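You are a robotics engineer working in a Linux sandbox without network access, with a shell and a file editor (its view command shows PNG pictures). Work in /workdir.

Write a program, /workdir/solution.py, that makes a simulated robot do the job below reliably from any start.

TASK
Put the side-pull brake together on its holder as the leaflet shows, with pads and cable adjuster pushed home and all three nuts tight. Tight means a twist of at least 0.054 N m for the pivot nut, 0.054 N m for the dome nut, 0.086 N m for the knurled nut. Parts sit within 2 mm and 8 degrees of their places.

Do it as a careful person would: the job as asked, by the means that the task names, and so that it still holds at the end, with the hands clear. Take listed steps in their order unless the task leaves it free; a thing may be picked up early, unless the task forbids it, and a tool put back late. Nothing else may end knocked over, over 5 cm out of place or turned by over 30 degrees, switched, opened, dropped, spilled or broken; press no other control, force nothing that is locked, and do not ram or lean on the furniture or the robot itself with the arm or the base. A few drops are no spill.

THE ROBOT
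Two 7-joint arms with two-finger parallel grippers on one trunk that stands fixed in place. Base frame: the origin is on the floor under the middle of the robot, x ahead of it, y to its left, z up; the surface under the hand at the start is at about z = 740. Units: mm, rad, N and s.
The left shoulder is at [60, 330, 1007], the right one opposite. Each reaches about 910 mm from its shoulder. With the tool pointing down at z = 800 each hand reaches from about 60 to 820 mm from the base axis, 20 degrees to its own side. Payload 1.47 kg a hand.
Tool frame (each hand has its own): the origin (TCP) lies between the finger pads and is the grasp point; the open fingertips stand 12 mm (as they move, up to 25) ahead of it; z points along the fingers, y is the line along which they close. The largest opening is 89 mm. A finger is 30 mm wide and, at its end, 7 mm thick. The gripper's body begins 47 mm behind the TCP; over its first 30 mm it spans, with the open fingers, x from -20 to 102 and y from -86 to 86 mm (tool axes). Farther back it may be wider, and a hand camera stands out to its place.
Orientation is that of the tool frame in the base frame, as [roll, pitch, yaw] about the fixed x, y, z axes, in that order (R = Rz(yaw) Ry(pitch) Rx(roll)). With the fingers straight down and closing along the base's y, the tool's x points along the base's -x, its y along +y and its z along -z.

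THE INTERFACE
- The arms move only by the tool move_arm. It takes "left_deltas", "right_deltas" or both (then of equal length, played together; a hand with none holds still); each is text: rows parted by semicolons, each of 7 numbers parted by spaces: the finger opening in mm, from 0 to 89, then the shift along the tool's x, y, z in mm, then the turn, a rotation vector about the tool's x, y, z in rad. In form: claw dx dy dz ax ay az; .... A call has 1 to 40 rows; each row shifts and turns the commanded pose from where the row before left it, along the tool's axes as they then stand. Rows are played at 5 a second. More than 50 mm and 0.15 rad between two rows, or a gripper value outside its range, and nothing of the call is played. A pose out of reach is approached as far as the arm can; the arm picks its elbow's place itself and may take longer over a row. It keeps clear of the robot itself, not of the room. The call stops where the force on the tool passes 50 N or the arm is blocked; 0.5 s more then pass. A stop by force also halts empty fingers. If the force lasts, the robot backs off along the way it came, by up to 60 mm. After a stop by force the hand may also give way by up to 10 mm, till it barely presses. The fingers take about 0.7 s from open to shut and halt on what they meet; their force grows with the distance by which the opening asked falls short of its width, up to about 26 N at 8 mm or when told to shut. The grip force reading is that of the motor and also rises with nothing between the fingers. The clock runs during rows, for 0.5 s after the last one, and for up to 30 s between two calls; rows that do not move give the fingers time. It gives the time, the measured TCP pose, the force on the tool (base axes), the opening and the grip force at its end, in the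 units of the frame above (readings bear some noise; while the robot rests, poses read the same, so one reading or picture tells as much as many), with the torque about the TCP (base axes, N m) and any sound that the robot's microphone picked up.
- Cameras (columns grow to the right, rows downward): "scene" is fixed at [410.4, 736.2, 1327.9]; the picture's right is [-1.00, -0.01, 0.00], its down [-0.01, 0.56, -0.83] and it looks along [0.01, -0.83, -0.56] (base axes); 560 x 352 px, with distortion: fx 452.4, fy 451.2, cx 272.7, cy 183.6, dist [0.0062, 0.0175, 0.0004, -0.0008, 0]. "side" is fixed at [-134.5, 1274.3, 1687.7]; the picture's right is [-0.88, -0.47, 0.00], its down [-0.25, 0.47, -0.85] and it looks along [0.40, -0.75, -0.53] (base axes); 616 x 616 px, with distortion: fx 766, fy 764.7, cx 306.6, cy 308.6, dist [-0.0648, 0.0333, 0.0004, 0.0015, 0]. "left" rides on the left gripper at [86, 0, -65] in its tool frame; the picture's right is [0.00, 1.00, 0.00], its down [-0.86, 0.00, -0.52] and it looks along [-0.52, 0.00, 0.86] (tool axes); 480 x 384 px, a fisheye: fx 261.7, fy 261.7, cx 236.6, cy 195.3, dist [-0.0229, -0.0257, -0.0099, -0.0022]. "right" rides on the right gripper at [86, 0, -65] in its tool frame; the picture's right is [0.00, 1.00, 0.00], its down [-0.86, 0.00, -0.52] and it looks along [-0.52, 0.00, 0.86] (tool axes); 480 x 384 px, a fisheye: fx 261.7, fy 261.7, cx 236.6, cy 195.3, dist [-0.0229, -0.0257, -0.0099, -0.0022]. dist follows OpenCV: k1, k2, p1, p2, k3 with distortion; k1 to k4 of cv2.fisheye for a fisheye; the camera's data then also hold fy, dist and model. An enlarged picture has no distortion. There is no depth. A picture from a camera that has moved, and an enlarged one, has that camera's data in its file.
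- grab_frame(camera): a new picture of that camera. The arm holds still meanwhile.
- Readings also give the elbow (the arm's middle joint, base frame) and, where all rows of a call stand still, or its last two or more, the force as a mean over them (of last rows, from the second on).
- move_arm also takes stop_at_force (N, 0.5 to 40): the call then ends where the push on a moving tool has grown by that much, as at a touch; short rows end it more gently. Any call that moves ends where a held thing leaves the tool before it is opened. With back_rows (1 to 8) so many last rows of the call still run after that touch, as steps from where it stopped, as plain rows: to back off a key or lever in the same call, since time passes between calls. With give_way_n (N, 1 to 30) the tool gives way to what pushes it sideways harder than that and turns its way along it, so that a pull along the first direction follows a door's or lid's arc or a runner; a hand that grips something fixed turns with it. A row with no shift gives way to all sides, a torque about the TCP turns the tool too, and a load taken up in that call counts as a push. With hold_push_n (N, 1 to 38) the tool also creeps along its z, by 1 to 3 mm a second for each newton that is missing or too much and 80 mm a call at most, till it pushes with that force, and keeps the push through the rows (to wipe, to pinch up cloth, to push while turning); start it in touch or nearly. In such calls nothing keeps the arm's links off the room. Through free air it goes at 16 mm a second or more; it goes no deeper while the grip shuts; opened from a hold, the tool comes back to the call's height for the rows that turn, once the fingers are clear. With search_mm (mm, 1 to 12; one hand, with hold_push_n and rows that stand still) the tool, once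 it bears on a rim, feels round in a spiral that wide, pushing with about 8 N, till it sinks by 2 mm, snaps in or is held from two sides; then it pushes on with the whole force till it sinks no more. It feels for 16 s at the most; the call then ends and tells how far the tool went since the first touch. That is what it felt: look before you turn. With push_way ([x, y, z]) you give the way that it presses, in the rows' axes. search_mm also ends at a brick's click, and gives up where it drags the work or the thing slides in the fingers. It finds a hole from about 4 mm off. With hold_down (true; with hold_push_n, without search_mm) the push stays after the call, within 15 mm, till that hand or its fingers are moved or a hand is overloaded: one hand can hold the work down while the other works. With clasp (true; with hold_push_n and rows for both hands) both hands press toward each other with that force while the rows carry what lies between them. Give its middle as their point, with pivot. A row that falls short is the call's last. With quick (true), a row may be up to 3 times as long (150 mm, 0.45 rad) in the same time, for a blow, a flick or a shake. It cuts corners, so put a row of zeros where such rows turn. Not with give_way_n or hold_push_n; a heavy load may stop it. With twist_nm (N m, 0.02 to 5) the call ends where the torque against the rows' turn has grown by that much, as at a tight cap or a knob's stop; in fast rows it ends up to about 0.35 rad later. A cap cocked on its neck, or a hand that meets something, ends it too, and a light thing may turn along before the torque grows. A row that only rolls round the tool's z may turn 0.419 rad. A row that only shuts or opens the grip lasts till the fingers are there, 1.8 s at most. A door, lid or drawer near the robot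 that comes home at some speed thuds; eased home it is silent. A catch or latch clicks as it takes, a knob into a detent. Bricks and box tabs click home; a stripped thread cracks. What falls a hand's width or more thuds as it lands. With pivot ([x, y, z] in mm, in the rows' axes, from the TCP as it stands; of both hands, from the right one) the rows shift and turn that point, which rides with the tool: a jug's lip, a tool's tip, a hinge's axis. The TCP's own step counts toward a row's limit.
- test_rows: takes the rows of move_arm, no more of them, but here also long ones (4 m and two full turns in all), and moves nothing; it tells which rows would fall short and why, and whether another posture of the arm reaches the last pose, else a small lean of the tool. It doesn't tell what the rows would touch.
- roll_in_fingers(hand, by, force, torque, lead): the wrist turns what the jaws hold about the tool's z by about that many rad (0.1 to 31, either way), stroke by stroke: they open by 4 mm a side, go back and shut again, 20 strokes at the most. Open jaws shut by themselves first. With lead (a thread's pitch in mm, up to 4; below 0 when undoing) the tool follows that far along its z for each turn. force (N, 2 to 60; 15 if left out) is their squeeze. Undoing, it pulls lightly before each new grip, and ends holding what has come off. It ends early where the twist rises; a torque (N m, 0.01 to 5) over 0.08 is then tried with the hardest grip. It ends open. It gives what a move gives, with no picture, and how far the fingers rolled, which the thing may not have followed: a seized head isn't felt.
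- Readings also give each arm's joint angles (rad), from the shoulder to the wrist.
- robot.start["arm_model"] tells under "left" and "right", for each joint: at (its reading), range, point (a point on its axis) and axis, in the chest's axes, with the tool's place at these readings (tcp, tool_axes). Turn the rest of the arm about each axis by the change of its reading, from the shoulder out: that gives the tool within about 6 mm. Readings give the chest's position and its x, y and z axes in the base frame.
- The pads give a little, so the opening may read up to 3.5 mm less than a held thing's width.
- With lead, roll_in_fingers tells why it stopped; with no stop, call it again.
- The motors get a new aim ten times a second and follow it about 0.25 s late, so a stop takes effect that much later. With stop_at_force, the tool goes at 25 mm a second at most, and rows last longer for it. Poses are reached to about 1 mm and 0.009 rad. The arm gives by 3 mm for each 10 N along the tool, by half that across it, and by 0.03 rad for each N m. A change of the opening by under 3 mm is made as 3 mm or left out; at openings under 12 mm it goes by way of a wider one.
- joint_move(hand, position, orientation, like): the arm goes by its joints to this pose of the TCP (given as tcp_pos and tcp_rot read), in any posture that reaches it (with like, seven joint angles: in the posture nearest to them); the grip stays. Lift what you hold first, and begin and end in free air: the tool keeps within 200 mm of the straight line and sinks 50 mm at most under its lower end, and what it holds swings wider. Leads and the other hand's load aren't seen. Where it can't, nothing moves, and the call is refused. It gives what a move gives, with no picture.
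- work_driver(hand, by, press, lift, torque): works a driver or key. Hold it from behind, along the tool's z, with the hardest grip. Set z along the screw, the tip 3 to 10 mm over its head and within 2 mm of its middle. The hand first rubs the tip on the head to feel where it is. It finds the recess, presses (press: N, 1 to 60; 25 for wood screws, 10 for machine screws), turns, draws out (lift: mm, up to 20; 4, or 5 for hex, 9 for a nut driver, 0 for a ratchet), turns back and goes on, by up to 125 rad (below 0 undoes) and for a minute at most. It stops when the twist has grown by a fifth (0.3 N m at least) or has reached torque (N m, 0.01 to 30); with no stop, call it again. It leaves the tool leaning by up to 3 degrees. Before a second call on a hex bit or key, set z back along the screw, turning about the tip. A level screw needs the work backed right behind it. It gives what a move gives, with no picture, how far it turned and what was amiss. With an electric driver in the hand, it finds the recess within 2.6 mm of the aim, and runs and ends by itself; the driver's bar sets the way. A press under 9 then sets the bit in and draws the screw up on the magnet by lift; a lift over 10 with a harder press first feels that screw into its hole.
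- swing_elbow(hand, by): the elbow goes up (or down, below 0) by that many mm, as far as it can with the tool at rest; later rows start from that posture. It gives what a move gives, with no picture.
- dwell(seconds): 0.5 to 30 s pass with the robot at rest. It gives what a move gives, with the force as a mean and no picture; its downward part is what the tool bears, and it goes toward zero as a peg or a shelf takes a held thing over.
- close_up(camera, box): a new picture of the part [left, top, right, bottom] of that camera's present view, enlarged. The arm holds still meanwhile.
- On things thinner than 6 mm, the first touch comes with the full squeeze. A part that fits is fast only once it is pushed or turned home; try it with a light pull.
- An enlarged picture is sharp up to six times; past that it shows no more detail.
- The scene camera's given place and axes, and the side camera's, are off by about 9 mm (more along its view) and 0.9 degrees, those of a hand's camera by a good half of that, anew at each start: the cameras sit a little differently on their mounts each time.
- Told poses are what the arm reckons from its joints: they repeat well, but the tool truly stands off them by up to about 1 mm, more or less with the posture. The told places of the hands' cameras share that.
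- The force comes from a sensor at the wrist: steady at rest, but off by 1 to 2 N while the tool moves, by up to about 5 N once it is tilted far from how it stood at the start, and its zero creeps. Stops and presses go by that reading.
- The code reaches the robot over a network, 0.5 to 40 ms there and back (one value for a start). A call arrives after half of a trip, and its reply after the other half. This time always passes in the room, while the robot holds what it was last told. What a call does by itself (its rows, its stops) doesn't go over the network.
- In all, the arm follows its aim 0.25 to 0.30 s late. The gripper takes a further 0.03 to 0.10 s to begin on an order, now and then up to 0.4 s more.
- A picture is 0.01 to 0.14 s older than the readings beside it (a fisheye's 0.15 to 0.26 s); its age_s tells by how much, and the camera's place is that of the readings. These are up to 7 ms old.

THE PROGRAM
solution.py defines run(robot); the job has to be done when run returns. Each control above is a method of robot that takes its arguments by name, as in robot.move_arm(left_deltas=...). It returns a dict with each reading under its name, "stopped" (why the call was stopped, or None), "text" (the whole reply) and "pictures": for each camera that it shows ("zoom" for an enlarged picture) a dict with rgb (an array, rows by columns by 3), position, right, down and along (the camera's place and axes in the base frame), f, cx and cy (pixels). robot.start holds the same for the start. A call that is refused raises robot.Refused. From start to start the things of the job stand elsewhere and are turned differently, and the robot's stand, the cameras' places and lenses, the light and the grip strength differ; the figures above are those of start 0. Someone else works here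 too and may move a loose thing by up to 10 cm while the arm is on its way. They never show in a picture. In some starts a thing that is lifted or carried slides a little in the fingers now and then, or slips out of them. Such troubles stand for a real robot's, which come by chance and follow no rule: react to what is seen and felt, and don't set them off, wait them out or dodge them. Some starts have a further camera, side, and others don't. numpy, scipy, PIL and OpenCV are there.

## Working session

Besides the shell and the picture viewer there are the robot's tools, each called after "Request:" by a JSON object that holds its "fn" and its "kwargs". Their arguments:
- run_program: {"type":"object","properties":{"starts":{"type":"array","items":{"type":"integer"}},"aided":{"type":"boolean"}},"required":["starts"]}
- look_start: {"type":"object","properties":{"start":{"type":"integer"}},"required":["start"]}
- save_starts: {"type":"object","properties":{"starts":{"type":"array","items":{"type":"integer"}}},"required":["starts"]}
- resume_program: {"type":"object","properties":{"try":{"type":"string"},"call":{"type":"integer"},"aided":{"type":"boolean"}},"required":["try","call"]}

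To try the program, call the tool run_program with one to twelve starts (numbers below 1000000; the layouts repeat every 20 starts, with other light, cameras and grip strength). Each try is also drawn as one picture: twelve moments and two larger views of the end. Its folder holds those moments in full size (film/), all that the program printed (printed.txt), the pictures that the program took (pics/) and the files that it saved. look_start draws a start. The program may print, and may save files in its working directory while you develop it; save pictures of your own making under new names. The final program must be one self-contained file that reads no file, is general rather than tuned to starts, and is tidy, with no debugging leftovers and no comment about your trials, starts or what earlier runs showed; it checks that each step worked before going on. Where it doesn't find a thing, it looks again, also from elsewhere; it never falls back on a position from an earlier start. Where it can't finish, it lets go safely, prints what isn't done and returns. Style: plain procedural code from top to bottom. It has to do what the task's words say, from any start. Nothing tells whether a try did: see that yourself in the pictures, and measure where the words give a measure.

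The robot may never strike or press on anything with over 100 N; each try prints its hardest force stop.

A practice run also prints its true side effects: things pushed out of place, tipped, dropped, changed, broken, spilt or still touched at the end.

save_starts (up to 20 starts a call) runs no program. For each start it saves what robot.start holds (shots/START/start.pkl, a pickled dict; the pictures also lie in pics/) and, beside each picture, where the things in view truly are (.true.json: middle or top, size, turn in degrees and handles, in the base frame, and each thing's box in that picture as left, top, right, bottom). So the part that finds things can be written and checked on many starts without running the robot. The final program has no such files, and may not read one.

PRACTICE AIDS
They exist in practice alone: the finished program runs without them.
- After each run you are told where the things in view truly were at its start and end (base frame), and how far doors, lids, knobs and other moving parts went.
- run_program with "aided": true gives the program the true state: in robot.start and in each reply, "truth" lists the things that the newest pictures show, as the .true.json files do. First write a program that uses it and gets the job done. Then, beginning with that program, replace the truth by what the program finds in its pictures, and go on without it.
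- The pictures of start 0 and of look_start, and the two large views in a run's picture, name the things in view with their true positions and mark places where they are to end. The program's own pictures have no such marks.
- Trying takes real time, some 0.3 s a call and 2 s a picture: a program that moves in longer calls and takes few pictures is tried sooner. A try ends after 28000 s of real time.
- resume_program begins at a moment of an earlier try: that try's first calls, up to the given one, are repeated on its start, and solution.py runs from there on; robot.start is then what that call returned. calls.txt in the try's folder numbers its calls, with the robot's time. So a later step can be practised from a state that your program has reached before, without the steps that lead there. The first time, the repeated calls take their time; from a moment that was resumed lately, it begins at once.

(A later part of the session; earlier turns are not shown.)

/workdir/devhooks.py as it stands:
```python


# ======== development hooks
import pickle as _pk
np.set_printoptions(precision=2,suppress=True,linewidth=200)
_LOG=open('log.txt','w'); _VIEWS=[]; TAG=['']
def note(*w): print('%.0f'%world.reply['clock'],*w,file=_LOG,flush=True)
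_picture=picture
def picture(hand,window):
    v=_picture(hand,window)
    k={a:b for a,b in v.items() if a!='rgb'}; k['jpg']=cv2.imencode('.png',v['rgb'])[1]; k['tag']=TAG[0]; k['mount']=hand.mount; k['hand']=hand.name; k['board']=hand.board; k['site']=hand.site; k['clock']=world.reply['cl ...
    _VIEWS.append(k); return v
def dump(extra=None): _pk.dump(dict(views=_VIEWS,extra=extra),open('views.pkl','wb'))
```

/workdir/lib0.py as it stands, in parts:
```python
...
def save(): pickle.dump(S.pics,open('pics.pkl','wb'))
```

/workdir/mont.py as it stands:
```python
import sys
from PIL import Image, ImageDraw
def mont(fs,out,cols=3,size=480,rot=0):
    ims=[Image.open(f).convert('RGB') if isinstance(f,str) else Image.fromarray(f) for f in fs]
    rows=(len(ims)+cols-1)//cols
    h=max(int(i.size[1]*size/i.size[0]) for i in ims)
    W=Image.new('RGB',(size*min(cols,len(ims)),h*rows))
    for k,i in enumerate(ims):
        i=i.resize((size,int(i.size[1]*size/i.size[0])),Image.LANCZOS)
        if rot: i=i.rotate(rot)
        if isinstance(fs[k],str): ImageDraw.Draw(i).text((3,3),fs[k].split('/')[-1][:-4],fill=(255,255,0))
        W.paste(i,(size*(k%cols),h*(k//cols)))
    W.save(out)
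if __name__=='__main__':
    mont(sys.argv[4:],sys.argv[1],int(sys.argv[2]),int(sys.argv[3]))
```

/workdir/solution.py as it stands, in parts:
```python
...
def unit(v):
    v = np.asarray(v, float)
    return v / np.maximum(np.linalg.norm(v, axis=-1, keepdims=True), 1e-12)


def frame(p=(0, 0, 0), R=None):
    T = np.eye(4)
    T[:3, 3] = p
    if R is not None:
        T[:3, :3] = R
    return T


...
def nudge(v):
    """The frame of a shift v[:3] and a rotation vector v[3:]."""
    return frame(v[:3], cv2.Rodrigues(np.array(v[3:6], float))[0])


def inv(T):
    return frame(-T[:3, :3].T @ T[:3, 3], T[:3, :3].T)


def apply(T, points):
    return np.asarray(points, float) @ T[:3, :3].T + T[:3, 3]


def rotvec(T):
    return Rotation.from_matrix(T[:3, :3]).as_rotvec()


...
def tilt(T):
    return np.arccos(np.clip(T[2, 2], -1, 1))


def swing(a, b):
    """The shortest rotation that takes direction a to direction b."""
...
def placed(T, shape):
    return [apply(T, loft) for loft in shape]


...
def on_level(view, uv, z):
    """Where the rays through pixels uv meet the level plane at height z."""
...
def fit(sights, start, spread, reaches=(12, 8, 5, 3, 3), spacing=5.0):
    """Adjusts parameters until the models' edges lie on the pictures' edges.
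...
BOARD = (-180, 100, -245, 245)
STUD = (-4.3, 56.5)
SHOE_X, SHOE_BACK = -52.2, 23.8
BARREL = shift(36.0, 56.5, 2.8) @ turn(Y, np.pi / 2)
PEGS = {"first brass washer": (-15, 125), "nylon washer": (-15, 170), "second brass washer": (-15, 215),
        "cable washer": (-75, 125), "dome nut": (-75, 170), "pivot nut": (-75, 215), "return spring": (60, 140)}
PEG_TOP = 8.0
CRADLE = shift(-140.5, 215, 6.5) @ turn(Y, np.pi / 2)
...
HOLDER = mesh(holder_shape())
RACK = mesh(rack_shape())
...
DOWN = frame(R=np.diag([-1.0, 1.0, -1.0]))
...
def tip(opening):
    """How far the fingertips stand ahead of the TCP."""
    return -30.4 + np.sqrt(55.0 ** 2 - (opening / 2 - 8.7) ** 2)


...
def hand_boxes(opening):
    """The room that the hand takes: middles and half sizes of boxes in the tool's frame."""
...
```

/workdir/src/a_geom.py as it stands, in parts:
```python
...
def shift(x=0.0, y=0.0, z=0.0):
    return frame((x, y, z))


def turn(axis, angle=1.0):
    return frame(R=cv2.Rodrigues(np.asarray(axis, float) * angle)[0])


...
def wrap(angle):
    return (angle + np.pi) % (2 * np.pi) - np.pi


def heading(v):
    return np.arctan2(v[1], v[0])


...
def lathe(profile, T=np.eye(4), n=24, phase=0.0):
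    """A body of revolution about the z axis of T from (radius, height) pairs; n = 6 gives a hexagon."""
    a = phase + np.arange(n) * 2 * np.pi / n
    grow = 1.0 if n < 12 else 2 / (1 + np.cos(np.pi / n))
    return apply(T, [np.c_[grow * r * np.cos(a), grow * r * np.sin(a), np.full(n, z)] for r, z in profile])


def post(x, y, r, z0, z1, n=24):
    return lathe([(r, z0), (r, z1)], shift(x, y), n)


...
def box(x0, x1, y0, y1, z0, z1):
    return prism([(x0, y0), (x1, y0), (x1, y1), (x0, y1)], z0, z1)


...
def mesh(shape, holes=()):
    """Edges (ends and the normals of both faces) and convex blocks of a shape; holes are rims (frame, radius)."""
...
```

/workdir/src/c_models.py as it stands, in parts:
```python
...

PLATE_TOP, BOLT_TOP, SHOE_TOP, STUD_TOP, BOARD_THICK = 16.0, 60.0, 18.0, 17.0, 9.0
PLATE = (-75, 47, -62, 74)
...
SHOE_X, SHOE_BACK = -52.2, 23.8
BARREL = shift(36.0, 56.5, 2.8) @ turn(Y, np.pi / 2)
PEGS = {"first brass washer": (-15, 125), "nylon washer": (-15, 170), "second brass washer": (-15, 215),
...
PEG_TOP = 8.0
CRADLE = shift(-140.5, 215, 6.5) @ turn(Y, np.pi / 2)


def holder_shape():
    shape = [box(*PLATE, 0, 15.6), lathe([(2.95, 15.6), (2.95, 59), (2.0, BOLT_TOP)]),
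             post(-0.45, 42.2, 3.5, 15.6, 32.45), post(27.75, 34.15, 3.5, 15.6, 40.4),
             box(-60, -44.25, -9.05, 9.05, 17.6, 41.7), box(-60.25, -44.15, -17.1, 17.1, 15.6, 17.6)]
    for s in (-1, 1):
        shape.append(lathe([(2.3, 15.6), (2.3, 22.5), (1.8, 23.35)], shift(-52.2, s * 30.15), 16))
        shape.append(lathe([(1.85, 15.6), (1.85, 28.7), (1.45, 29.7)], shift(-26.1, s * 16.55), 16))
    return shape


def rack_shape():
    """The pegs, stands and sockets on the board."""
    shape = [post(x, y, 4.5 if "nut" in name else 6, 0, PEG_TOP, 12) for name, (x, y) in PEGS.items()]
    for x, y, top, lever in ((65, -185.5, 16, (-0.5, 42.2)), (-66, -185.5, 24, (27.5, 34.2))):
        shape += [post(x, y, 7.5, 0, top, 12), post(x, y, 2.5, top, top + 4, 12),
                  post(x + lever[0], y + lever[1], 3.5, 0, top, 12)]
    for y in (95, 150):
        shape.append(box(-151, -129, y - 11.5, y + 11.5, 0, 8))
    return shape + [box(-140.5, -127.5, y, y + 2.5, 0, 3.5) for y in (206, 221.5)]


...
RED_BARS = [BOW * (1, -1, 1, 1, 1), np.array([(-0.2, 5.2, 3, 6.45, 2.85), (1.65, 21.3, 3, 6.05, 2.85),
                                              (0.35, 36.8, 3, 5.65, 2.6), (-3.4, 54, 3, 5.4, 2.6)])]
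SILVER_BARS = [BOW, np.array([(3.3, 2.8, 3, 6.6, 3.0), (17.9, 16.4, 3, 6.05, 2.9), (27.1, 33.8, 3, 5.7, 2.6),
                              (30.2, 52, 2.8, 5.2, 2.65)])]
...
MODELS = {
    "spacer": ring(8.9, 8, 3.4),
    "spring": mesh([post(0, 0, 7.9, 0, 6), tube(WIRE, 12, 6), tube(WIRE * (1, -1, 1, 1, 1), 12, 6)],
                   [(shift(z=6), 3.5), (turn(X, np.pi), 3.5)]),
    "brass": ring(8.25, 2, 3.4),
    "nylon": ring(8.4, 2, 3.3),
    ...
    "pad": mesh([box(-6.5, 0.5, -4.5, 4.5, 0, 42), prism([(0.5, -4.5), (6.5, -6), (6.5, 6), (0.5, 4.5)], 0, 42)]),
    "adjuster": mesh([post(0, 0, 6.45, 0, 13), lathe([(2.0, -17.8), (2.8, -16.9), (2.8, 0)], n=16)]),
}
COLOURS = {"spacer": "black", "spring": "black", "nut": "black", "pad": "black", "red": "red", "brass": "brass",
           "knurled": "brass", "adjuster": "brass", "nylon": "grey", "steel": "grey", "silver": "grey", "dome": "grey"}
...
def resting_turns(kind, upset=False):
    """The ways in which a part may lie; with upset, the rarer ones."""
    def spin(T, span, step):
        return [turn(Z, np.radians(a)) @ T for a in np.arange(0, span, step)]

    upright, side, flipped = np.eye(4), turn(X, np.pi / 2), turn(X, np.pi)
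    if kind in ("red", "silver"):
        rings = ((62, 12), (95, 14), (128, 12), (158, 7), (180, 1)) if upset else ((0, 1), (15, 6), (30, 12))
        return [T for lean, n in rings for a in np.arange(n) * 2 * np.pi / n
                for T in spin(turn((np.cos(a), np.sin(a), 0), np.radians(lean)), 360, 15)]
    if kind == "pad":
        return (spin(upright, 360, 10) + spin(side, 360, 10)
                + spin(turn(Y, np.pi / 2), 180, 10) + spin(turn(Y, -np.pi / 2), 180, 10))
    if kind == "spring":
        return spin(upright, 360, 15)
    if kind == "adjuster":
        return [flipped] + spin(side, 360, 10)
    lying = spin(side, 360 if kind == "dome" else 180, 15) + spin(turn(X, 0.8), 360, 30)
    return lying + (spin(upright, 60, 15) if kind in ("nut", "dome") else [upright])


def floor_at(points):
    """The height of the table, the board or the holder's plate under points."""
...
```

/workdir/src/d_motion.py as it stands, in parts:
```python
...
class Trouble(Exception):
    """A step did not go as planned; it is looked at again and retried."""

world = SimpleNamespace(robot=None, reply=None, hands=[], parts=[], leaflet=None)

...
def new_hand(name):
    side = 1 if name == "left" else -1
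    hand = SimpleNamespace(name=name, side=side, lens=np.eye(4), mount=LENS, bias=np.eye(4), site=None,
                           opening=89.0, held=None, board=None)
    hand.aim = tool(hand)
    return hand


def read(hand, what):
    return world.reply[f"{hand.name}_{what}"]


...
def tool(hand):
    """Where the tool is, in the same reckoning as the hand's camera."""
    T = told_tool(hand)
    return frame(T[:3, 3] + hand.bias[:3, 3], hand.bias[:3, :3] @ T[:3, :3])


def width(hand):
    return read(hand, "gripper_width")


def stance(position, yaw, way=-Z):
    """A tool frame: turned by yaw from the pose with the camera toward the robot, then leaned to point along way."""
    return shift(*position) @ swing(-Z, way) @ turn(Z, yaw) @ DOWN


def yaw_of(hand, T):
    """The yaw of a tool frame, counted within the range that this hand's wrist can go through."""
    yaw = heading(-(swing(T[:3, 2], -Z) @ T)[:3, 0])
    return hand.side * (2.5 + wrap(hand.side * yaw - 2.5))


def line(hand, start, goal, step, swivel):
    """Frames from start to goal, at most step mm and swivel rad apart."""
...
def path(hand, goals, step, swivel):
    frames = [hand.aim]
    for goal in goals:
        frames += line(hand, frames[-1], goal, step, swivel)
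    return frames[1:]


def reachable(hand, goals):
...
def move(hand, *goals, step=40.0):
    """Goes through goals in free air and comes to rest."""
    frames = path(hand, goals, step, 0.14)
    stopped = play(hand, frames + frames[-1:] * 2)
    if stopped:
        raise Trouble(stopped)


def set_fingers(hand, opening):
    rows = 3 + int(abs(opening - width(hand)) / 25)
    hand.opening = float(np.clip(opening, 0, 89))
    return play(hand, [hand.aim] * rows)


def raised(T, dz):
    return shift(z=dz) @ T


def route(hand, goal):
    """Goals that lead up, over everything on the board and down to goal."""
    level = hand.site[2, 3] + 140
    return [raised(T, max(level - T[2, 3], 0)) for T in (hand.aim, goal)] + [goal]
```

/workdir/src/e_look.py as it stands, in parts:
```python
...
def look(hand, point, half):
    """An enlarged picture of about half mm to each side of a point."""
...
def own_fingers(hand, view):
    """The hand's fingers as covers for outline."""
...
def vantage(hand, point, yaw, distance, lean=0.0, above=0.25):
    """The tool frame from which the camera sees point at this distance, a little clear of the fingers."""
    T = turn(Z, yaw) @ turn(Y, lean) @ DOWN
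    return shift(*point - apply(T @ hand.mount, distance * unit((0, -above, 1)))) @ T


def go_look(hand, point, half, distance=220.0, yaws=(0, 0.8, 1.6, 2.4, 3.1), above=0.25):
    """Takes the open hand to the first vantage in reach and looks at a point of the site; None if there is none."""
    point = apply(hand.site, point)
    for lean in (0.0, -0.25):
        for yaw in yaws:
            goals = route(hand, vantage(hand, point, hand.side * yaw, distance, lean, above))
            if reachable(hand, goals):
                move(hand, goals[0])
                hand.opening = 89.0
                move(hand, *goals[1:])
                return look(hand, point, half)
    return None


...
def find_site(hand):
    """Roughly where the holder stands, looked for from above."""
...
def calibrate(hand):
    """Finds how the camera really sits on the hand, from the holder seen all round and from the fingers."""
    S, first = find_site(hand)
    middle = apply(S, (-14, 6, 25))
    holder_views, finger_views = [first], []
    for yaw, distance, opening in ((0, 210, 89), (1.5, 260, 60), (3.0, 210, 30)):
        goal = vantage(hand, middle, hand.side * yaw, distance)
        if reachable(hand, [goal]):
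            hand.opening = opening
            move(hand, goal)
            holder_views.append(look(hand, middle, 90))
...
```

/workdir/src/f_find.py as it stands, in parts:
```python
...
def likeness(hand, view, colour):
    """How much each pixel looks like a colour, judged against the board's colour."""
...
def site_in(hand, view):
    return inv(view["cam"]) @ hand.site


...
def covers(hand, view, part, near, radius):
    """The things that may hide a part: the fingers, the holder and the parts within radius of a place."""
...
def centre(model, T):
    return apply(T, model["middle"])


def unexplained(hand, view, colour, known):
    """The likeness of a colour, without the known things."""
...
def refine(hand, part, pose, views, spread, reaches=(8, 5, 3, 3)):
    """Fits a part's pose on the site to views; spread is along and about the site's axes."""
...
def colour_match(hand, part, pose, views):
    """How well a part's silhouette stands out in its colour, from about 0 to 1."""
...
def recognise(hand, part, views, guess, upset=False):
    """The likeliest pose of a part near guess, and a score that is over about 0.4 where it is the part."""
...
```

```bash
cd /workdir; python3 - <<'EOF'
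s=open('src/c_models.py').read()
s=s.replace("PLATE_TOP, BOLT_TOP, SHOE_TOP, STUD_TOP, BOARD_THICK = 16.0,","PLATE_TOP, BOLT_TOP, SHOE_TOP, STUD_TOP, BOARD_THICK = 18.0,")
a=s.index('def holder_shape():'); b=s.index('def rack_shape')
s=s[:a]+'''def holder_shape():
    """The plate, the pivot bolt, the arms' rests, the rim block with its foot, the shoes' stops, the spring's pins."""
    x0, x1, y0, y1 = PLATE
    plate = np.array([box(x0 + bevel, x1 - bevel, y0 + bevel, y1 - bevel, z, z)[0]
                      for bevel, z in ((2.2, 0), (0, 2.2), (0, 16.55), (1.45, PLATE_TOP))])
    shape = [plate, lathe([(2.9, PLATE_TOP), (2.9, 58.95), (2.0, BOLT_TOP)]),
             post(-0.55, 42.15, 3.55, PLATE_TOP, 33.9), post(27.5, 34.1, 3.55, PLATE_TOP, 41.9),
             box(-59.8, -44.3, -9, 9, 19, 43.1), box(-60.15, -44.1, -17.05, 17.05, PLATE_TOP, 19)]
    for s in (-1, 1):
        shape.append(lathe([(2.2, PLATE_TOP), (2.2, 23.7), (1.8, 24.6)], shift(-52.1, s * 30.05), 16))
        shape.append(lathe([(1.8, PLATE_TOP), (1.8, 30), (1.4, 31)], shift(-26.15, s * 16.5), 16))
    return shape


'''+s[b:]
s=s.replace('BARREL = shift(36.0, 56.5, 2.8) @ turn(Y, np.pi / 2)','ALONG_X = turn(Y, np.pi / 2)\nBARREL = shift(36.0, 56.5, 2.8) @ ALONG_X')
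s=s.replace('CRADLE = shift(-140.5, 215, 6.5) @ turn(Y, np.pi / 2)','CRADLE = shift(-140.5, 215, 6.5)')
s=s.replace('''    "adjuster": mesh([post(0, 0, 6.45, 0, 13), lathe([(2.0, -17.8), (2.8, -16.9), (2.8, 0)], n=16)]),''','''    "adjuster": mesh([lathe([(6.45, 0), (6.45, 13)], ALONG_X), lathe([(2, -17.8), (2.8, -16.9), (2.8, 0)], ALONG_X, 16)]),''')
s=s.replace("        return [flipped] + spin(side, 360, 10)","        return [ALONG_X] + spin(upright, 360, 10)").replace("upright, side, flipped = np.eye(4), turn(X, np.pi / 2), turn(X, np.pi)","upright, side = np.eye(4), turn(X, np.pi / 2)")
open('src/c_models.py','w').write(s)
EOF
cat > t6.py <<'EOF'
exec(open('/workdir/dev.py').read())
im=np.full((700,1400,3),255,np.uint8)
for j,(k,bars) in enumerate((('red',RED_BARS),('silver',SILVER_BARS))):
    M=MODELS[k]; mask=np.zeros((1600,1600),np.uint8)
    for loft in M['shape']:
        for i in range(len(loft)-1): cv2.fillConvexPoly(mask,cv2.convexHull(np.round(loft[i:i+2].reshape(-1,3)[:,:2]*10+800).astype(np.int32)),1)
    P=(np.argwhere(mask[::2,::2])[:,::-1]*2-800)/10.
    px=lambda p:tuple(np.round(np.array([350+700*j+p[0]*5,380-p[1]*5])).astype(int).tolist())
    for p in P[::3]: im[px(p)[::-1]]=(200,0,0)
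    st=[]
    for b in bars:
        sp=CubicSpline(np.linspace(0,1,len(b)),b[:,:2])
        st+=[(sp(s),heading(sp(s,1))) for s in np.arange(0,0.81,0.1)]
    st.append((np.zeros(2),1.57))
    for c,a0 in st:
        best=None
        for a in a0+np.radians(np.arange(-30,31,1)):
            q=(P-c)@np.array([[np.cos(a),-np.sin(a)],[np.sin(a),np.cos(a)]])
            m=(np.abs(q[:,0])<14.8)&(np.abs(q[:,1])<24)
            lo,hi=q[m,1].min(),q[m,1].max()
            if best is None or hi-lo<best[0]: best=(hi-lo,a,c+(hi+lo)/2*np.array([-np.sin(a),np.cos(a)]))
        g,a,cc=best
        print(k,'(%.1f, %.1f, %.0f, %.1f)'%(*cc,np.degrees(wrap(a)),g),'da %.0f'%np.degrees(a-a0))
        if g<20:
          for s in(-1,1):
            e=np.array([np.cos(a),np.sin(a)]);n=np.array([-e[1],e[0]])*s*g/2
            cv2.line(im,px(cc+n-15.5*e),px(cc+n+15.5*e),(0,0,255),1)
Image.fromarray(im).save('pics/a.png')
EOF
python3 t6.py
```

```text
red (-1.7, -5.0, -108, 18.0) da -11
red (-4.8, -9.6, -116, 17.9) da -6
red (-7.6, -15.5, -116, 17.3) da 4
red (-11.1, -21.1, -130, 16.4) da -1
red (-16.3, -25.3, -142, 17.3) da -2
red (-21.6, -28.2, -154, 17.7) da 1
red (-27.1, -29.8, -166, 17.0) da 6
red (-32.0, -28.4, 175, 19.3) da 0
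red (-37.4, -28.2, 170, 18.1) da 6
red (0.6, 5.1, 83, 17.9) da 5
red (1.2, 10.2, 83, 17.9) da 2
red (0.1, 15.1, 90, 17.6) da 5
red (0.7, 19.8, 88, 14.6) da 0
red (0.9, 24.4, 90, 13.5) da -2
red (0.8, 29.0, 93, 13.1) da -2
red (0.3, 33.6, 96, 12.9) da -2
red (-0.8, 38.2, 101, 13.1) da 1
red (-2.2, 43.1, 99, 15.0) da -3
red (0.0, 0.0, 76, 17.9) da -14
silver (5.8, 7.1, 105, 32.9) da 8
silver (3.8, 12.8, 109, 33.8) da -1
silver (0.2, 19.3, 116, 34.7) da -4
silver (-11.7, 20.5, 133, 17.9) da 4
silver (-16.3, 25.3, 142, 17.3) da 2
silver (-21.6, 28.2, 154, 17.7) da -1
silver (-27.1, 29.8, 166, 17.0) da -6
silver (-32.0, 28.4, -175, 19.3) da 0
silver (-37.4, 28.2, -170, 18.1) da -6
silver (-2.6, 7.9, 49, 32.4) da 17
silver (1.7, 11.8, 50, 30.9) da 11
silver (5.9, 16.2, 49, 30.0) da 4
silver (9.7, 20.6, 50, 29.9) da -1
silver (18.6, 21.6, 40, 22.4) da -17
silver (21.9, 25.8, 55, 16.1) da -7
silver (24.7, 30.6, 67, 13.5) da -1
silver (26.4, 36.0, 74, 13.9) da 1
silver (27.8, 41.4, 79, 13.7) da 1
silver (6.9, 3.1, 114, 32.9) da 24
```

View /workdir/pics/a.png

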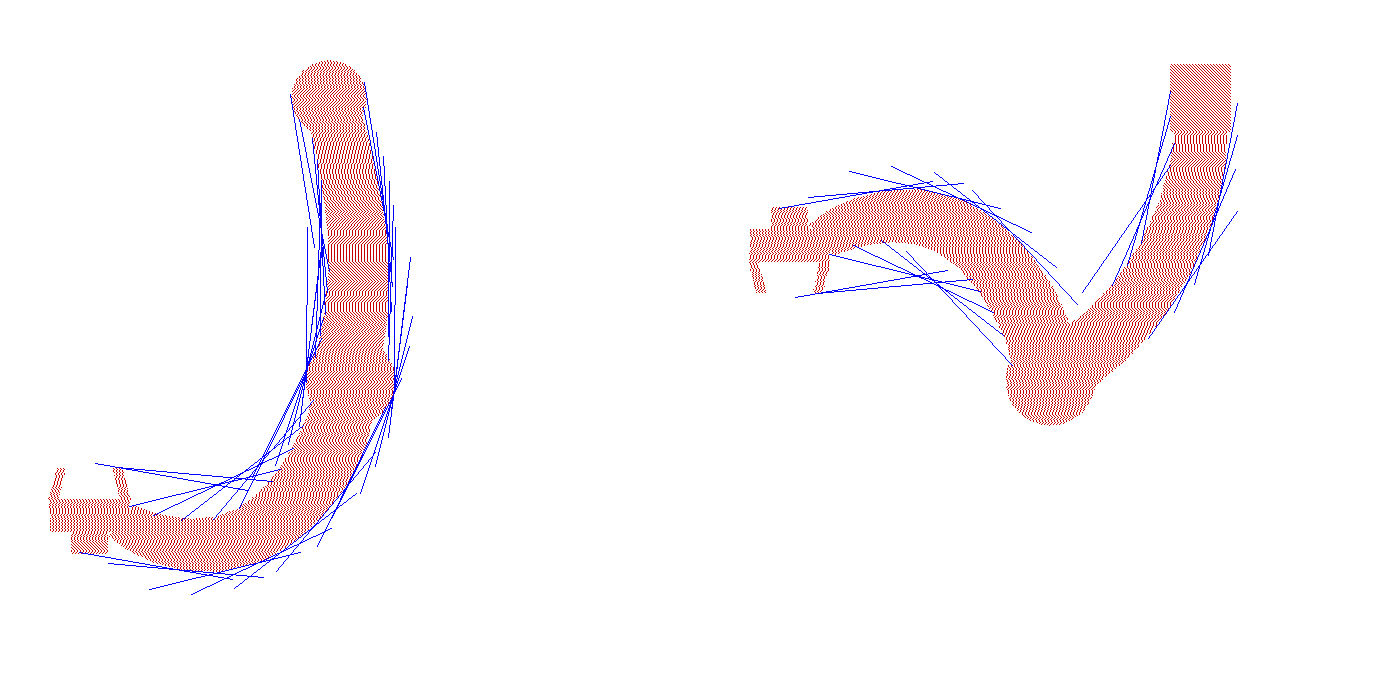

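```bash
cd /workdir; cat > src/g_plan.py <<'EOF'


# ---------------------------------------------------------------- choosing grips

MAP_CORNER, MAP_SIZE = np.array([-340, -440]), (880, 640)
ROUND = ("spacer", "brass", "nylon", "steel", "knurled")
NUTS = ("nut", "dome", "knurled")
WASHERS = ("brass", "nylon", "steel")
ARMS = ("red", "silver")

# Where a part may be gripped: the point between the pads, the heading of the fingers' flat side (degrees), the
# part's width there, how far the fingertips reach past the point, and a cost.
GRIPS = {
    "spacer": [((0, 0, 4), a, 18, 2.5, 0) for a in range(0, 180, 15)],
    "knurled": [((0, 0, 4), a, 16, 2.2, 0) for a in range(0, 180, 15)],
    "nut": [((0, 0, 2.5), a, 10, 1.6, 0) for a in (0, 60, 120)],
    "dome": [((0, 0, 2.5), a, 10, 1.6, 0) for a in (0, 60, 120)],
    "spring": [((1.4, 0, 3), 90, 18.8, 3, 0)],
    "red": [((0, 0, 3), 76, 17.9, 3.8, 0), ((0.8, 29, 3), 93, 13.1, 3.8, 2),
            ((-7.6, -15.5, 3), 64, 17.3, 3.8, 1), ((-13.5, -23.3, 3), 44, 16.9, 3.8, 2)],
    "silver": [((-13.8, 23.2, 3), 137, 17, 3.8, 0), ((-18.5, 26.7, 3), 147, 17.5, 3.8, 1),
               ((25.5, 33, 3), 70, 13.6, 3.8, 1)],
    "pad": [((0, 0, 38), 90, 13, 4, 0)],
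    "adjuster": [((17.2, 0, 0), 0, 13, 2.5, 0)],
}
for kind, across in (("brass", 16.6), ("nylon", 16.8), ("steel", 14.8)):
    GRIPS[kind] = [((0, 0, 1), a, across, depth, cost) for a in range(0, 180, 15) for depth, cost in ((3.3, 0), (1, 3))]


def relief(without):
    """Height maps of the site without one part: widened a little, and widened by a comfortable margin."""
    cells = np.mgrid[:MAP_SIZE[0], :MAP_SIZE[1]][::-1].transpose(1, 2, 0) + MAP_CORNER
    heights = floor_at(cells).astype(np.float32)
    shape = HOLDER["shape"][1:] + RACK["shape"]
    for part in world.parts:
        if part is not without and part.pose is not None:
            shape = shape + placed(part.pose, part.model["shape"])
    bands = [loft[k:k + 2].reshape(-1, 3) for loft in shape for k in range(len(loft) - 1)]
    tops = np.full(MAP_SIZE, -99, np.float32)
    for band in sorted(bands, key=lambda b: b[:, 2].max()):
        cv2.fillConvexPoly(tops, cv2.convexHull(np.round(band[:, :2] - MAP_CORNER).astype(np.int32)), band[:, 2].max())
    heights = np.maximum(heights, tops)
    leaflet = ((cells[..., 0] - BOARD[1] - 32) * 1.8 - BOARD_THICK).astype(np.float32)
    return [np.maximum(cv2.dilate(heights, cv2.getStructuringElement(cv2.MORPH_ELLIPSE, (n, n))), leaflet - gap)
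            for n, gap in ((3, 14), (9, -8))]


def hand_points(opening):
    """Points on the edges and the front faces of the hand, in the tool's frame."""
    points = []
    for middle, half in zip(*hand_boxes(opening)):
        n = np.ceil(2 * half / (3.0 if half[1] < 7 else 9.0)).astype(int) + 1
        grid = np.stack(np.meshgrid(*[np.linspace(-1, 1, k) for k in n]), -1).reshape(-1, 3)
        on_edge = (np.abs(grid) > 0.999).sum(1) >= 2
        points.append(middle + half * grid[on_edge | (grid[:, 2] > 0.999) | (np.abs(grid[:, 0]) > 0.999)])
    return np.concatenate(points)


def overlap(heights, points):
    """How far points would have to rise to be clear of a height map."""
    cell = np.clip(np.round(points[:, 1::-1] - MAP_CORNER[::-1]).astype(int), 0, np.array(MAP_SIZE) - 1)
    return float((heights[cell[:, 0], cell[:, 1]] - points[:, 2]).max())


def crowding(maps, points):
    """The cost of how near the hand comes to other things."""
    tight, roomy = overlap(maps[0], points), overlap(maps[1], points)
    return 30 * max(tight - 0.3, 0) + 1.5 * max(tight + 1, 0) + 0.6 * min(max(roomy - max(tight, 0), 0), 8)


def awkwardness(hand, T):
    """The cost of a tool frame's lean and of its yaw."""
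    lean = np.degrees(np.arccos(np.clip(-T[2, 2], -1, 1)))
    yaw = hand.side * yaw_of(hand, T)
    return (lean / 25) ** 2 + 100 * max(lean - 66, 0) + 3 * max(0.2 - yaw, 0) + 2 * max(yaw - 3.3, 0)


def righted(kind, T):
    """The most upright of the poses that look the same as T."""
    middle = MODELS[kind]["middle"]
    if kind == "adjuster":
        up = T[2, :3]
        return T @ turn(X, np.arctan2(-up[1], up[2]))
    if T[2, 2] < 0 and kind not in ARMS + ("dome",):
        T = T @ shift(*middle) @ turn(X, np.pi) @ shift(*-middle)
    if kind in ROUND and tilt(T) > 0.02:
        T = T @ turn(Z, heading(T[2, :2]))
    return T


def grip_frame(point, yaw, gap, depth, pitch=0.0, roll=0.0, aside=0.0):
    angles = np.radians([yaw, pitch, roll])
    return (shift(*point) @ turn(Z, angles[0]) @ turn(Y, angles[1]) @ turn(X, angles[2]) @ DOWN
            @ shift(aside, 0, depth - tip(gap)))


def fitting_grips(kind):
    """Grips (tool frame in the part's frame, width, cost) with which a part can be fitted."""
    variants = [(0, 0, 0, 0)]
    if kind in ARMS:
        variants += [(0, roll, 0, 2) for roll in (-12, 12)] + [(pitch, 0, 0, 3) for pitch in (-7, 7)]
    elif kind in WASHERS + ("spacer", "pad"):
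        variants += [(0, 0, aside, 1.5 + abs(aside) / 6) for aside in (-11, -6, 6, 11)]
    return [(grip_frame(point, yaw + half, gap, depth, pitch, roll, aside), gap, cost + extra)
            for point, yaw, gap, depth, cost in GRIPS[kind] for half in (0, 180)
            for pitch, roll, aside, extra in variants]


def turning_grips(kind):
    """Slanted grips with which a part that lies on its side can be set upright."""
    spots = [(point, yaw, gap) for point, yaw, gap, _, _ in GRIPS[kind] if kind not in ROUND or yaw == 0]
    if kind == "pad":
        spots = [((0, 0, 32), 90, 13), ((2, 0, 32), 0, 11.5)]
    elif kind == "adjuster":
        spots = [((6.5, 0, 0), 0, 13)]
    elif kind in ("nut", "dome"):
        spots += [((0, 0, 2.5), a, 11.6) for a in (30, 90, 150)]
    return [(grip_frame(point, yaw + half, gap, depth, pitch, 0, aside), gap, abs(aside) / 12 + 4 - depth)
            for point, yaw, gap in spots for half in (0, 180) for pitch in range(-120, 121, 15)
            for depth in (3, 4) for aside in (-12.5, -8, 0, 8, 12.5)]


def takeable(hand, part, grips, maps):
    """The grips that reach a part where it lies, each with its opening and its cost."""
    found, points = [], {}
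    for G, gap, cost in grips:
        T = part.pose @ G
        cost += awkwardness(hand, T)
        if cost < 40 and abs(T[2, 1]) < 0.6:
            for play, extra in ((4, 0), (2, 2.5)):
                opening = round(gap + 2 * play)
                if opening not in points:
                    points[opening] = hand_points(opening)
                found.append((cost + extra + crowding(maps, apply(T, points[opening])), G, gap, opening))
    return sorted((f for f in found if f[0] < 40), key=lambda f: f[0])[:80]


def seat_of(part):
    return part.seat if part.carrier is None else part.carrier.pose @ part.seat


def seat_turns(part):
    """The poses on its seat that are all right for a part."""
    if part.kind in ROUND + NUTS:
        return [seat_of(part) @ turn(Z, a) for a in np.arange(24) * np.pi / 12]
    return [seat_of(part)]


def fitting_plans(hand, part, maps):
    """Ways for a hand to take a part and fit it."""
    plans = []
    for cost, G, gap, opening in takeable(hand, part, fitting_grips(part.kind), maps):
        points = apply(G, hand_points(gap + 6))
        options = []
        for S in seat_turns(part):
            lift = max(overlap(maps[0], apply(S, points)) + 0.5, 0) if part.kind in WASHERS else 0
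            S = raised(S, min(lift, 3.5))
            yaw = hand.side * yaw_of(hand, S @ G)
            options.append((crowding(maps, apply(S, points)) + awkwardness(hand, S @ G) + abs(yaw - 1.6) / 2, S))
        extra, S = min(options, key=lambda o: o[0])
        plans.append(SimpleNamespace(hand=hand, cost=cost + extra, grip=G, gap=gap, opening=opening, goal=S))
    return plans


def free_spot(maps, near, radius):
    """The nearest place on the bare board with room around it."""
    bare = (np.abs(maps[0]) < 0.01).astype(np.uint8)
    room = cv2.distanceTransform(bare, cv2.DIST_L2, 3)
    cells = np.argwhere(room >= min(radius, room.max()))[:, ::-1] + MAP_CORNER
    return np.r_[cells[np.linalg.norm(cells - near[:2], axis=1).argmin()], 0]


def turning_plans(hand, part, maps):
    """Ways for a hand to take a part and set it down upright, or so nearly that it tips the right way."""
    spot = free_spot(maps, centre(part.model, part.pose), part.model["radius"] + 22)
    leans, drop = {"pad": ((0,), 0.5), "dome": ((0, 15), 6)}.get(part.kind, ((0, 20, 40), 14))
    plans = []
    for cost, G, gap, opening in takeable(hand, part, turning_grips(part.kind), maps)[:40]:
        points = apply(G, hand_points(gap + 8))
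        for lean in leans:
            U = swing(part.pose[:3, 2], Z) @ part.pose
            U = turn(unit(np.cross(Z, part.pose[:3, 2])), min(np.radians(lean), tilt(part.pose))) @ U
            options = []
            for a in np.arange(12) * np.pi / 6:
                S = turn(Z, a) @ U
                S = shift(*spot - np.r_[centre(part.model, S)[:2], apply(S, part.model["points"])[:, 2].min()]) @ S
                lift = max(overlap(maps[0], apply(S, points)) + 1, 0)
                outward = (S @ G)[:2, 2] @ unit((1, -0.5 * hand.side))
                options.append((lift / 2 + 50 * max(lift - drop, 0) + awkwardness(hand, S @ G) - 2 * outward
                                + crowding(maps, apply(raised(S, lift), points)), raised(S, lift)))
            for extra, S in sorted(options, key=lambda o: o[0])[:2]:
                plans.append(SimpleNamespace(hand=hand, cost=cost + extra + lean / 12, grip=G, gap=gap,
                                             opening=opening, goal=S))
    return plans


def choose(part, planner):
    """The cheapest plan that is in a hand's reach, or None."""
    maps = relief(part)
    plans = []
    for hand in world.hands:
        across = max(-hand.side * apply(hand.site, centre(part.model, part.pose))[1], 0)
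        for plan in planner(hand, part, maps):
            plan.cost += across / 40 + 0.5 * (hand is not world.busy)
            plans.append(plan)
    failed = []
    for plan in sorted((p for p in plans if p.cost < 45), key=lambda p: p.cost):
        hand = plan.hand
        start, end = hand.site @ part.pose @ plan.grip, hand.site @ plan.goal @ plan.grip
        if any(h is hand and np.linalg.norm(rotvec(inv(F) @ T)) < 0.3 and np.linalg.norm((F - T)[:3, 3]) < 30
               for h, F in failed for T in (start, end)):
            continue
        take_turn(hand)
        there = route(hand, hand.aim, start @ shift(z=-HOVER)) + [start]
        if not reachable(hand, there):
            failed.append((hand, start))
        elif not reachable(hand, there + route(hand, start, end)):
            failed.append((hand, end))
        else:
            return plan
    return None
EOF
python3 - <<'EOF'
s=open('/workdir/src/d_motion.py').read()
s=s[:s.index('def route(')]+'''def route(hand, start, goal):
    """Goals that lead from start up, over everything on the board and down to goal."""
    level = hand.site[2, 3] + 140
    return [raised(T, max(level - T[2, 3], 0)) for T in (start, goal)] + [goal]


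def park(hand):
    """Takes a hand up and off to its own side."""
    move(hand, raised(hand.aim, max(940 - hand.aim[2, 3], 0)), stance((330, hand.side * 470, 1000), hand.side))


def take_turn(hand):
    """Gives the room over the board to one hand."""
    if world.busy not in (None, hand):
        park(world.busy)
    world.busy = hand
'''
s=s.replace("parts=[], leaflet=None)","parts=[], busy=None)\nHOVER = 32.0")
open('/workdir/src/d_motion.py','w').write(s)
s=open('/workdir/src/e_look.py').read()
s=s.replace("route(hand, vantage(","route(hand, hand.aim, vantage(").replace('''    point = apply(hand.site, point)
    for lean''','''    take_turn(hand)
    point = apply(hand.site, point)
    for lean''').replace('''    S, first = find_site(hand)''','''    take_turn(hand)
    S, first = find_site(hand)''')
open('/workdir/src/e_look.py','w').write(s)
EOF
cat >> src/f_find.py <<'EOF'


def settled(hand, part, pose, views):
    """A pose that is nearly upright on one of the site's levels, made exactly so and fitted again."""
    pose = righted(part.kind, pose)
    middle = centre(part.model, pose)
    levels = np.unique(floor_at(middle + [(0, 0, 0), (5, 0, 0), (-5, 0, 0), (0, 5, 0), (0, -5, 0)]))
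    if any(np.linalg.norm(middle[:2] - peg) < 14 for peg in PEGS.values()):
        levels = np.r_[levels, PEG_TOP]
    flat = shift(*middle) @ swing(pose[:3, 2], Z) @ shift(*-middle) @ pose
    rise = levels - apply(flat, part.model["points"])[:, 2].min()
    rise = rise[np.abs(rise).argmin()]
    if part.kind in ARMS or tilt(pose) > (0.06 if part.kind == "pad" else 0.14) or abs(rise) > 3.5:
        return pose
    return refine(hand, part, raised(flat, rise), views, (2, 2, 1e-3, 1e-5, 1e-5, 0.05))[0]


def inspect(hand, place, half):
    """Two close views of a place from different sides."""
    views = [go_look(hand, place, half, yaws=yaws) for yaws in ((0, 0.5, 2.9), (1.6, 2.1, 1.1))]
    return [view for view in views if view is not None]


def blobs(hand, view, colour, radius):
    """Places (strength, point) where something of a colour and about this radius lies that isn't known yet."""
    known = covers(hand, view, None, np.zeros(3), 1000)
    per_mm = view["f"] / (view["cam"][2, 3] - hand.site[2, 3])

    def disc(mm):
        return cv2.getStructuringElement(cv2.MORPH_ELLIPSE, (int(mm * per_mm) | 1,) * 2)

    share = cv2.morphologyEx(unexplained(hand, view, colour, known), cv2.MORPH_OPEN, disc(2.5))
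    share = share - cv2.morphologyEx(likeness(hand, view, colour), cv2.MORPH_OPEN, disc(28))
    size = min(0.45 * radius, 17)
    share = cv2.GaussianBlur(np.maximum(share, 0), (0, 0), size * per_mm) * max(size / 8, 1)
    peaks = np.argwhere((share >= cv2.dilate(share, disc(3 * size))) & (share > 0.12))
    points = apply(inv(hand.site), on_level(view, peaks[:, ::-1], hand.site[2, 3] + 5))
    return [(share[v, u] * (0.4 if p[0] > BOARD[1] + 28 else 1), p) for (v, u), p in zip(peaks, points)
            if BOARD[0] - 68 < p[0] < BOARD[1] + 140 and 8 < min(u, v) and max(u, v) < len(share) - 8]


def nearest_hand(place):
    y = apply(world.hands[0].site, place)[1]
    return max(world.hands, key=lambda hand: hand.side * y + 40 * (hand is world.busy))


def examine(hand, wanted, place, upset):
    """Looks closely at a place and takes note of the wanted part that lies there, if one does."""
    views = inspect(hand, place, max(part.model["radius"] for part in wanted) + 30)
    if len(views) < 2:
        return None
    kinds = {part.kind: part for part in reversed(wanted)}
    results = [(*recognise(hand, part, views, place), part) for part in kinds.values()]
    if upset:
        results += [(*recognise(hand, part, views, place, True), part) for part in kinds.values() if part.kind in ARMS]
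    score, pose, part = max(results, key=lambda r: r[0])
    note("examined", place.round(), [(r[2].kind, round(r[0], 2)) for r in results])
    if score < 0.42:
        return None
    part.pose, part.views = settled(hand, part, pose, views), (hand, views)
    return part


def search(hand, places, wanted, yaws=(0, 0.8, 1.6, 2.4, 3.1), upset=False):
    """Surveys places with a hand and looks closely at whatever might be one of the wanted parts."""
    views = [view for view in (go_look(hand, place, 135, 340, yaws, 0.3) for place in places) if view is not None]
    for colour in ("red", "grey", "black", "brass"):
        seen = []
        while len(seen) < 5 and (missing := [p for p in wanted if p.pose is None and COLOURS[p.kind] == colour]):
            found = [blob for view in views for radius in {min(p.model["radius"], 12) if p.kind not in ARMS else 60
                                                            for p in missing}
                     for blob in blobs(hand, view, colour, radius)]
            found = [(s, p) for s, p in found if s > (0.12 if upset else 0.25)
                     and hand.side * apply(hand.site, p)[1] > -70 and all(np.linalg.norm(p - q) > 14 for q in seen)]
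            if not found:
                break
            seen.append(max(found, key=lambda blob: blob[0])[1])
            examine(hand, missing, seen[-1], upset)
EOF
cat > src/h_work.py <<'EOF'


# ---------------------------------------------------------------- taking and fitting

def judge(hand, part, pose, views, spread, reaches=(12, 8, 5, 3, 3)):
    pose, quality = refine(hand, part, pose, views, spread, reaches)
    return pose, np.sqrt(quality * max(colour_match(hand, part, pose, views), 0))


def approach(hand, goal, step, force):
    """Goes straight to goal in short rows; returns whether something was touched on the way."""
    frames = path(hand, [goal], step, 0.02)
    stopped = play(hand, frames, stop_at_force=force) if frames else None
    if stopped and "as much as was asked" not in stopped:
        raise Trouble(stopped)
    play(hand, [hand.aim] * 2)
    return bool(stopped)


def pick(plan, part):
    """Takes a part and lifts it clear."""
    hand, model = plan.hand, part.model
    goals = route(hand, hand.aim, hand.site @ part.pose @ plan.grip @ shift(z=-HOVER))
    move(hand, goals[0])
    hand.opening = plan.opening
    move(hand, *goals[1:])
    view = look(hand, apply(hand.site, centre(model, part.pose)), model["radius"] + 12)
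    spread = (2, 2, 1, 0.02, 0.02, 0.03) if part.kind in ARMS else (2, 2, 1e-3, 1e-5, 1e-5, 0.04)
    pose, score = judge(hand, part, part.pose, [view], spread, (22, 15, 10, 6, 4, 3))
    note("hover", part.name, round(score, 2), (centre(model, pose) - centre(model, part.pose)).round(1), view["n"])
    if score < 0.38:
        raise Trouble(f"the {part.name} is not where it was")
    part.pose = pose
    goal = hand.site @ pose @ plan.grip
    move(hand, goal @ shift(z=-20))
    touched = approach(hand, goal @ shift(z=-5), 3, 5) or approach(hand, goal, 1, 3)
    miss = inv(goal) @ tool(hand)
    note("reached", touched, miss[:3, 3].round(2), read(hand, "ft_force"))
    if miss[2, 3] < -2:
        move(hand, hand.aim @ shift(z=-HOVER))
        raise Trouble(f"the fingers could not get round the {part.name}")
    hand.held = inv(plan.grip @ shift(miss[0, 3], 0, miss[2, 3]))
    set_fingers(hand, 0)
    note("closed", width(hand), plan.gap, read(hand, "grasp_force"), read(hand, "ft_force"))
    part.pose = None
    move(hand, hand.aim @ shift(z=-4), step=2)
    move(hand, raised(hand.aim, 30), step=10)
    if not plan.gap - 5 < width(hand) < plan.gap + 2.5:
        raise Trouble(f"the {part.name} is not in the fingers")


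def sight_held(hand, part, focus, half):
    """Measures in one picture how a part sits in the fingers and where the holder is; returns the site's frame."""
    model = part.model
    view = look(hand, focus, half)
    C, mount = site_in(hand, view), inv(hand.mount)
    pivot = centre(model, hand.held)
    spread = (1.5, 1, 1.5, 0.05, 0.05, 0.04) if part.kind in ARMS else (1.5, 1, 1e-3, 0.01, 0.05, 0.04)

    def held(q):
        return shift(*pivot) @ nudge(q) @ shift(*-pivot) @ hand.held

    q, quality = fit(lambda q: [(view, model, mount @ held(q), own_fingers(hand, view))], np.zeros(6), spread,
                     (16, 11, 7, 5, 3, 3), 4)
    hand.held = held(q)
    things = [(HOLDER, np.eye(4))] + [(p.model, p.pose) for p in world.parts if p.fitted]
    hiding = own_fingers(hand, view) + [(model, mount @ hand.held)]

    def sights(r):
        return [(view, m, C @ nudge(r) @ T, hiding + [(n, C @ U) for n, U in things if U is not T]) for m, T in things]

    r, site_quality = fit(sights, np.zeros(6), (0.7, 0.7, 0.5, 0.002, 0.002, 0.003), (8, 5, 3, 3))
    note("held", part.name, q[:3].round(2), np.degrees(q[3:]).round(1), round(quality, 2), "site", r[:3].round(2), round(site_quality, 2), view["n"])
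    return hand.site @ nudge(r), quality


def lower_onto_pin(plan, part, top):
    """Threads a held part over the bolt or the stud, whose end is at height top, down to the planned goal."""
    hand = plan.hand
    entry = raised(plan.goal, top - plan.goal[2, 3])
    move(hand, *route(hand, hand.aim, hand.site @ raised(entry, 9) @ inv(hand.held)))
    site, quality = sight_held(hand, part, apply(hand.site, entry[:3, 3] - 6 * Z), 70 if part.kind in ARMS else 45)
    move(hand, site @ raised(entry, 4) @ inv(hand.held))
    note("above", (inv(site @ entry) @ tool(hand) @ hand.held)[:3, 3].round(2))
    touched = approach(hand, site @ raised(entry, -3) @ inv(hand.held), 0.8, 4)
    note("entry", touched, (inv(site @ entry) @ tool(hand) @ hand.held)[:3, 3].round(2), read(hand, "ft_force"))
    if part.kind in NUTS or touched:
        return site
    touched = (approach(hand, site @ raised(plan.goal, 3) @ inv(hand.held), 2, 6)
               or approach(hand, site @ plan.goal @ inv(hand.held), 0.8, 4))
    note("down", touched, (inv(site @ plan.goal) @ tool(hand) @ hand.held)[:3, 3].round(2), read(hand, "ft_force"))
    return site


def let_go(hand, gap, rise):
    set_fingers(hand, gap + 6)
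    hand.held = None
    move(hand, hand.aim @ shift(z=-rise), step=10)


def check_seat(hand, part, goal):
    view = look(hand, apply(hand.site, centre(part.model, goal)), part.model["radius"] + 20)
    spread = (0.5, 0.5, 2, 0.02, 0.02, 0.03)
    pose, score = judge(hand, part, goal, [view], spread)
    note("seat", part.name, round(score, 2), (inv(goal) @ pose)[:3, 3].round(2), np.degrees(rotvec(inv(goal) @ pose)).round(1), view["n"])
    return pose
EOF
cat > src/i_job.py <<'EOF'


# ---------------------------------------------------------------- the job

def list_parts():
    """The parts in the leaflet's order, with their seats and, for those kept on the board's pegs, their places."""
    parts = {}
    stack = PLATE_TOP + np.cumsum([0, 8, 6, 2, 6, 2, 6, 2, 5])
    for name, kind, carrier, seat in (
            ("pivot spacer", "spacer", None, shift(z=stack[0])),
            ("return spring", "spring", None, shift(z=stack[1])),
            ("first brass washer", "brass", None, shift(z=stack[2])),
            ("red arm", "red", None, shift(z=stack[3]) @ turn(Z, 0.012)),
            ("nylon washer", "nylon", None, shift(z=stack[4])),
            ("silver arm", "silver", None, shift(z=stack[5]) @ turn(Z, -0.012)),
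            ("second brass washer", "brass", None, shift(z=stack[6])),
            ("pivot nut", "nut", None, shift(z=stack[7])),
            ("dome nut", "dome", None, shift(z=stack[8])),
            ("red arm's pad", "pad", "red arm", shift(SHOE_X, 6.6 - SHOE_BACK, -14) @ turn(Z, -np.pi / 2)),
            ("silver arm's pad", "pad", "silver arm", shift(SHOE_X, SHOE_BACK - 6.6, -22) @ turn(Z, np.pi / 2)),
            ("cable adjuster", "adjuster", "silver arm", shift(*BARREL[:3, 3])),
            ("cable washer", "steel", "red arm", shift(*STUD, 6)),
            ("knurled nut", "knurled", "red arm", shift(*STUD, 8))):
        pose = shift(*PEGS[name], PEG_TOP) if name in PEGS else CRADLE if kind == "adjuster" else None
        parts[name] = SimpleNamespace(name=name, kind=kind, model=MODELS[kind], carrier=parts.get(carrier),
                                      seat=seat, pose=pose, fitted=False)
    return list(parts.values())


def survey_places(hand):
    return [(x, hand.side * y, 0) for x, y in ((55, 90), (55, 280), (-135, 280), (-135, 90))]


def prepare(robot):
    world.robot, world.reply, world.parts = robot, robot.start, list_parts()
    world.hands = [new_hand("right"), new_hand("left")]
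    world.busy = world.hands[1]
    for hand in world.hands:
        calibrate(hand)
        search(hand, survey_places(hand), world.parts)
EOF
cat > exp.py <<'EOF'
def run(robot):
    try:
        prepare(robot)
        for p in world.parts: note(p.name, None if p.pose is None else (apply(world.hands[0].site,centre(p.model,p.pose)).round(1),round(np.degrees(tilt(p.pose)))))
        for part in world.parts[:7]:
            plan=choose(part,fitting_plans)
            note('PLAN',part.name,plan.hand.name,round(plan.cost,1),plan.opening,plan.grip[:3,3].round(1),'yaws',round(yaw_of(plan.hand,part.pose@plan.grip),2),round(yaw_of(plan.hand,plan.goal@plan.grip),2),plan.goal[2,3].round(1))
            pick(plan,part); lower_onto_pin(plan,part,BOLT_TOP); let_go(plan.hand,plan.gap,45)
            goal=raised(plan.goal,seat_of(part)[2,3]-plan.goal[2,3])
            part.pose=check_seat(plan.hand,part,goal); part.pose=goal; part.fitted=True
            save_state()
    finally: dump()
EOF
cat >> devhooks.py <<'EOF'
def save_state():
    import glob
    for p in world.parts: p.views=None
    _pk.dump(dict(hands=world.hands,parts=world.parts,busy=world.busy),open('state_%.1f.pkl'%world.reply['clock'],'wb'))
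    note('STATE saved')
def load_state(robot,f):
    d=_pk.load(open(f,'rb')); world.robot=robot; world.reply=robot.start
    world.hands,world.parts,world.busy=d['hands'],d['parts'],d['busy']
    for p in world.parts: p.model=MODELS[p.kind]
EOF
cat > build.sh <<'EOF'
#!/bin/sh
cd /workdir; cat src/[a-y]_*.py devhooks.py ${1:-exp.py} > solution.py; python3 -c "import ast;ast.parse(open('solution.py').read())"
EOF
chmod +x build.sh; ./build.sh
python3 - <<'EOF'
exec(open('/workdir/dev.py').read())
import time
world.parts=list_parts(); h=SimpleNamespace(side=1)
P=world.parts; P[0].pose=shift(42,242,0)
for p in P[:3]:
    t=time.time(); m=relief(p); pl=sorted(fitting_plans(h,p,m),key=lambda p:p.cost); print(p.name,len(pl),[round(q.cost,1) for q in pl[:5]],time.time()-t)
P[0].pose=righted('spacer',shift(104,145,0)@turn(Y,np.pi/2))
t=time.time(); m=relief(P[0]); pl=sorted(turning_plans(h,P[0],m),key=lambda p:p.cost); print(len(pl),[round(q.cost,1) for q in pl[:5]],time.time()-t,len(hand_points(20)))
EOF
```

```text
pivot spacer 80 [np.float64(0.0), np.float64(0.0), np.float64(0.0), np.float64(0.0), np.float64(0.0)] 1.5589544773101807
return spring 4 [np.float64(0.0), np.float64(2.5), np.float64(7.2), np.float64(9.7)] 0.05152583122253418
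first brass washer 80 [np.float64(0.0), np.float64(0.0), np.float64(0.0), np.float64(0.0), np.float64(0.0)] 1.4659082889556885
156 [np.float64(21.3), np.float64(21.7), np.float64(22.0), np.float64(22.4), np.float64(23.8)] 0.7929749488830566 2013
```

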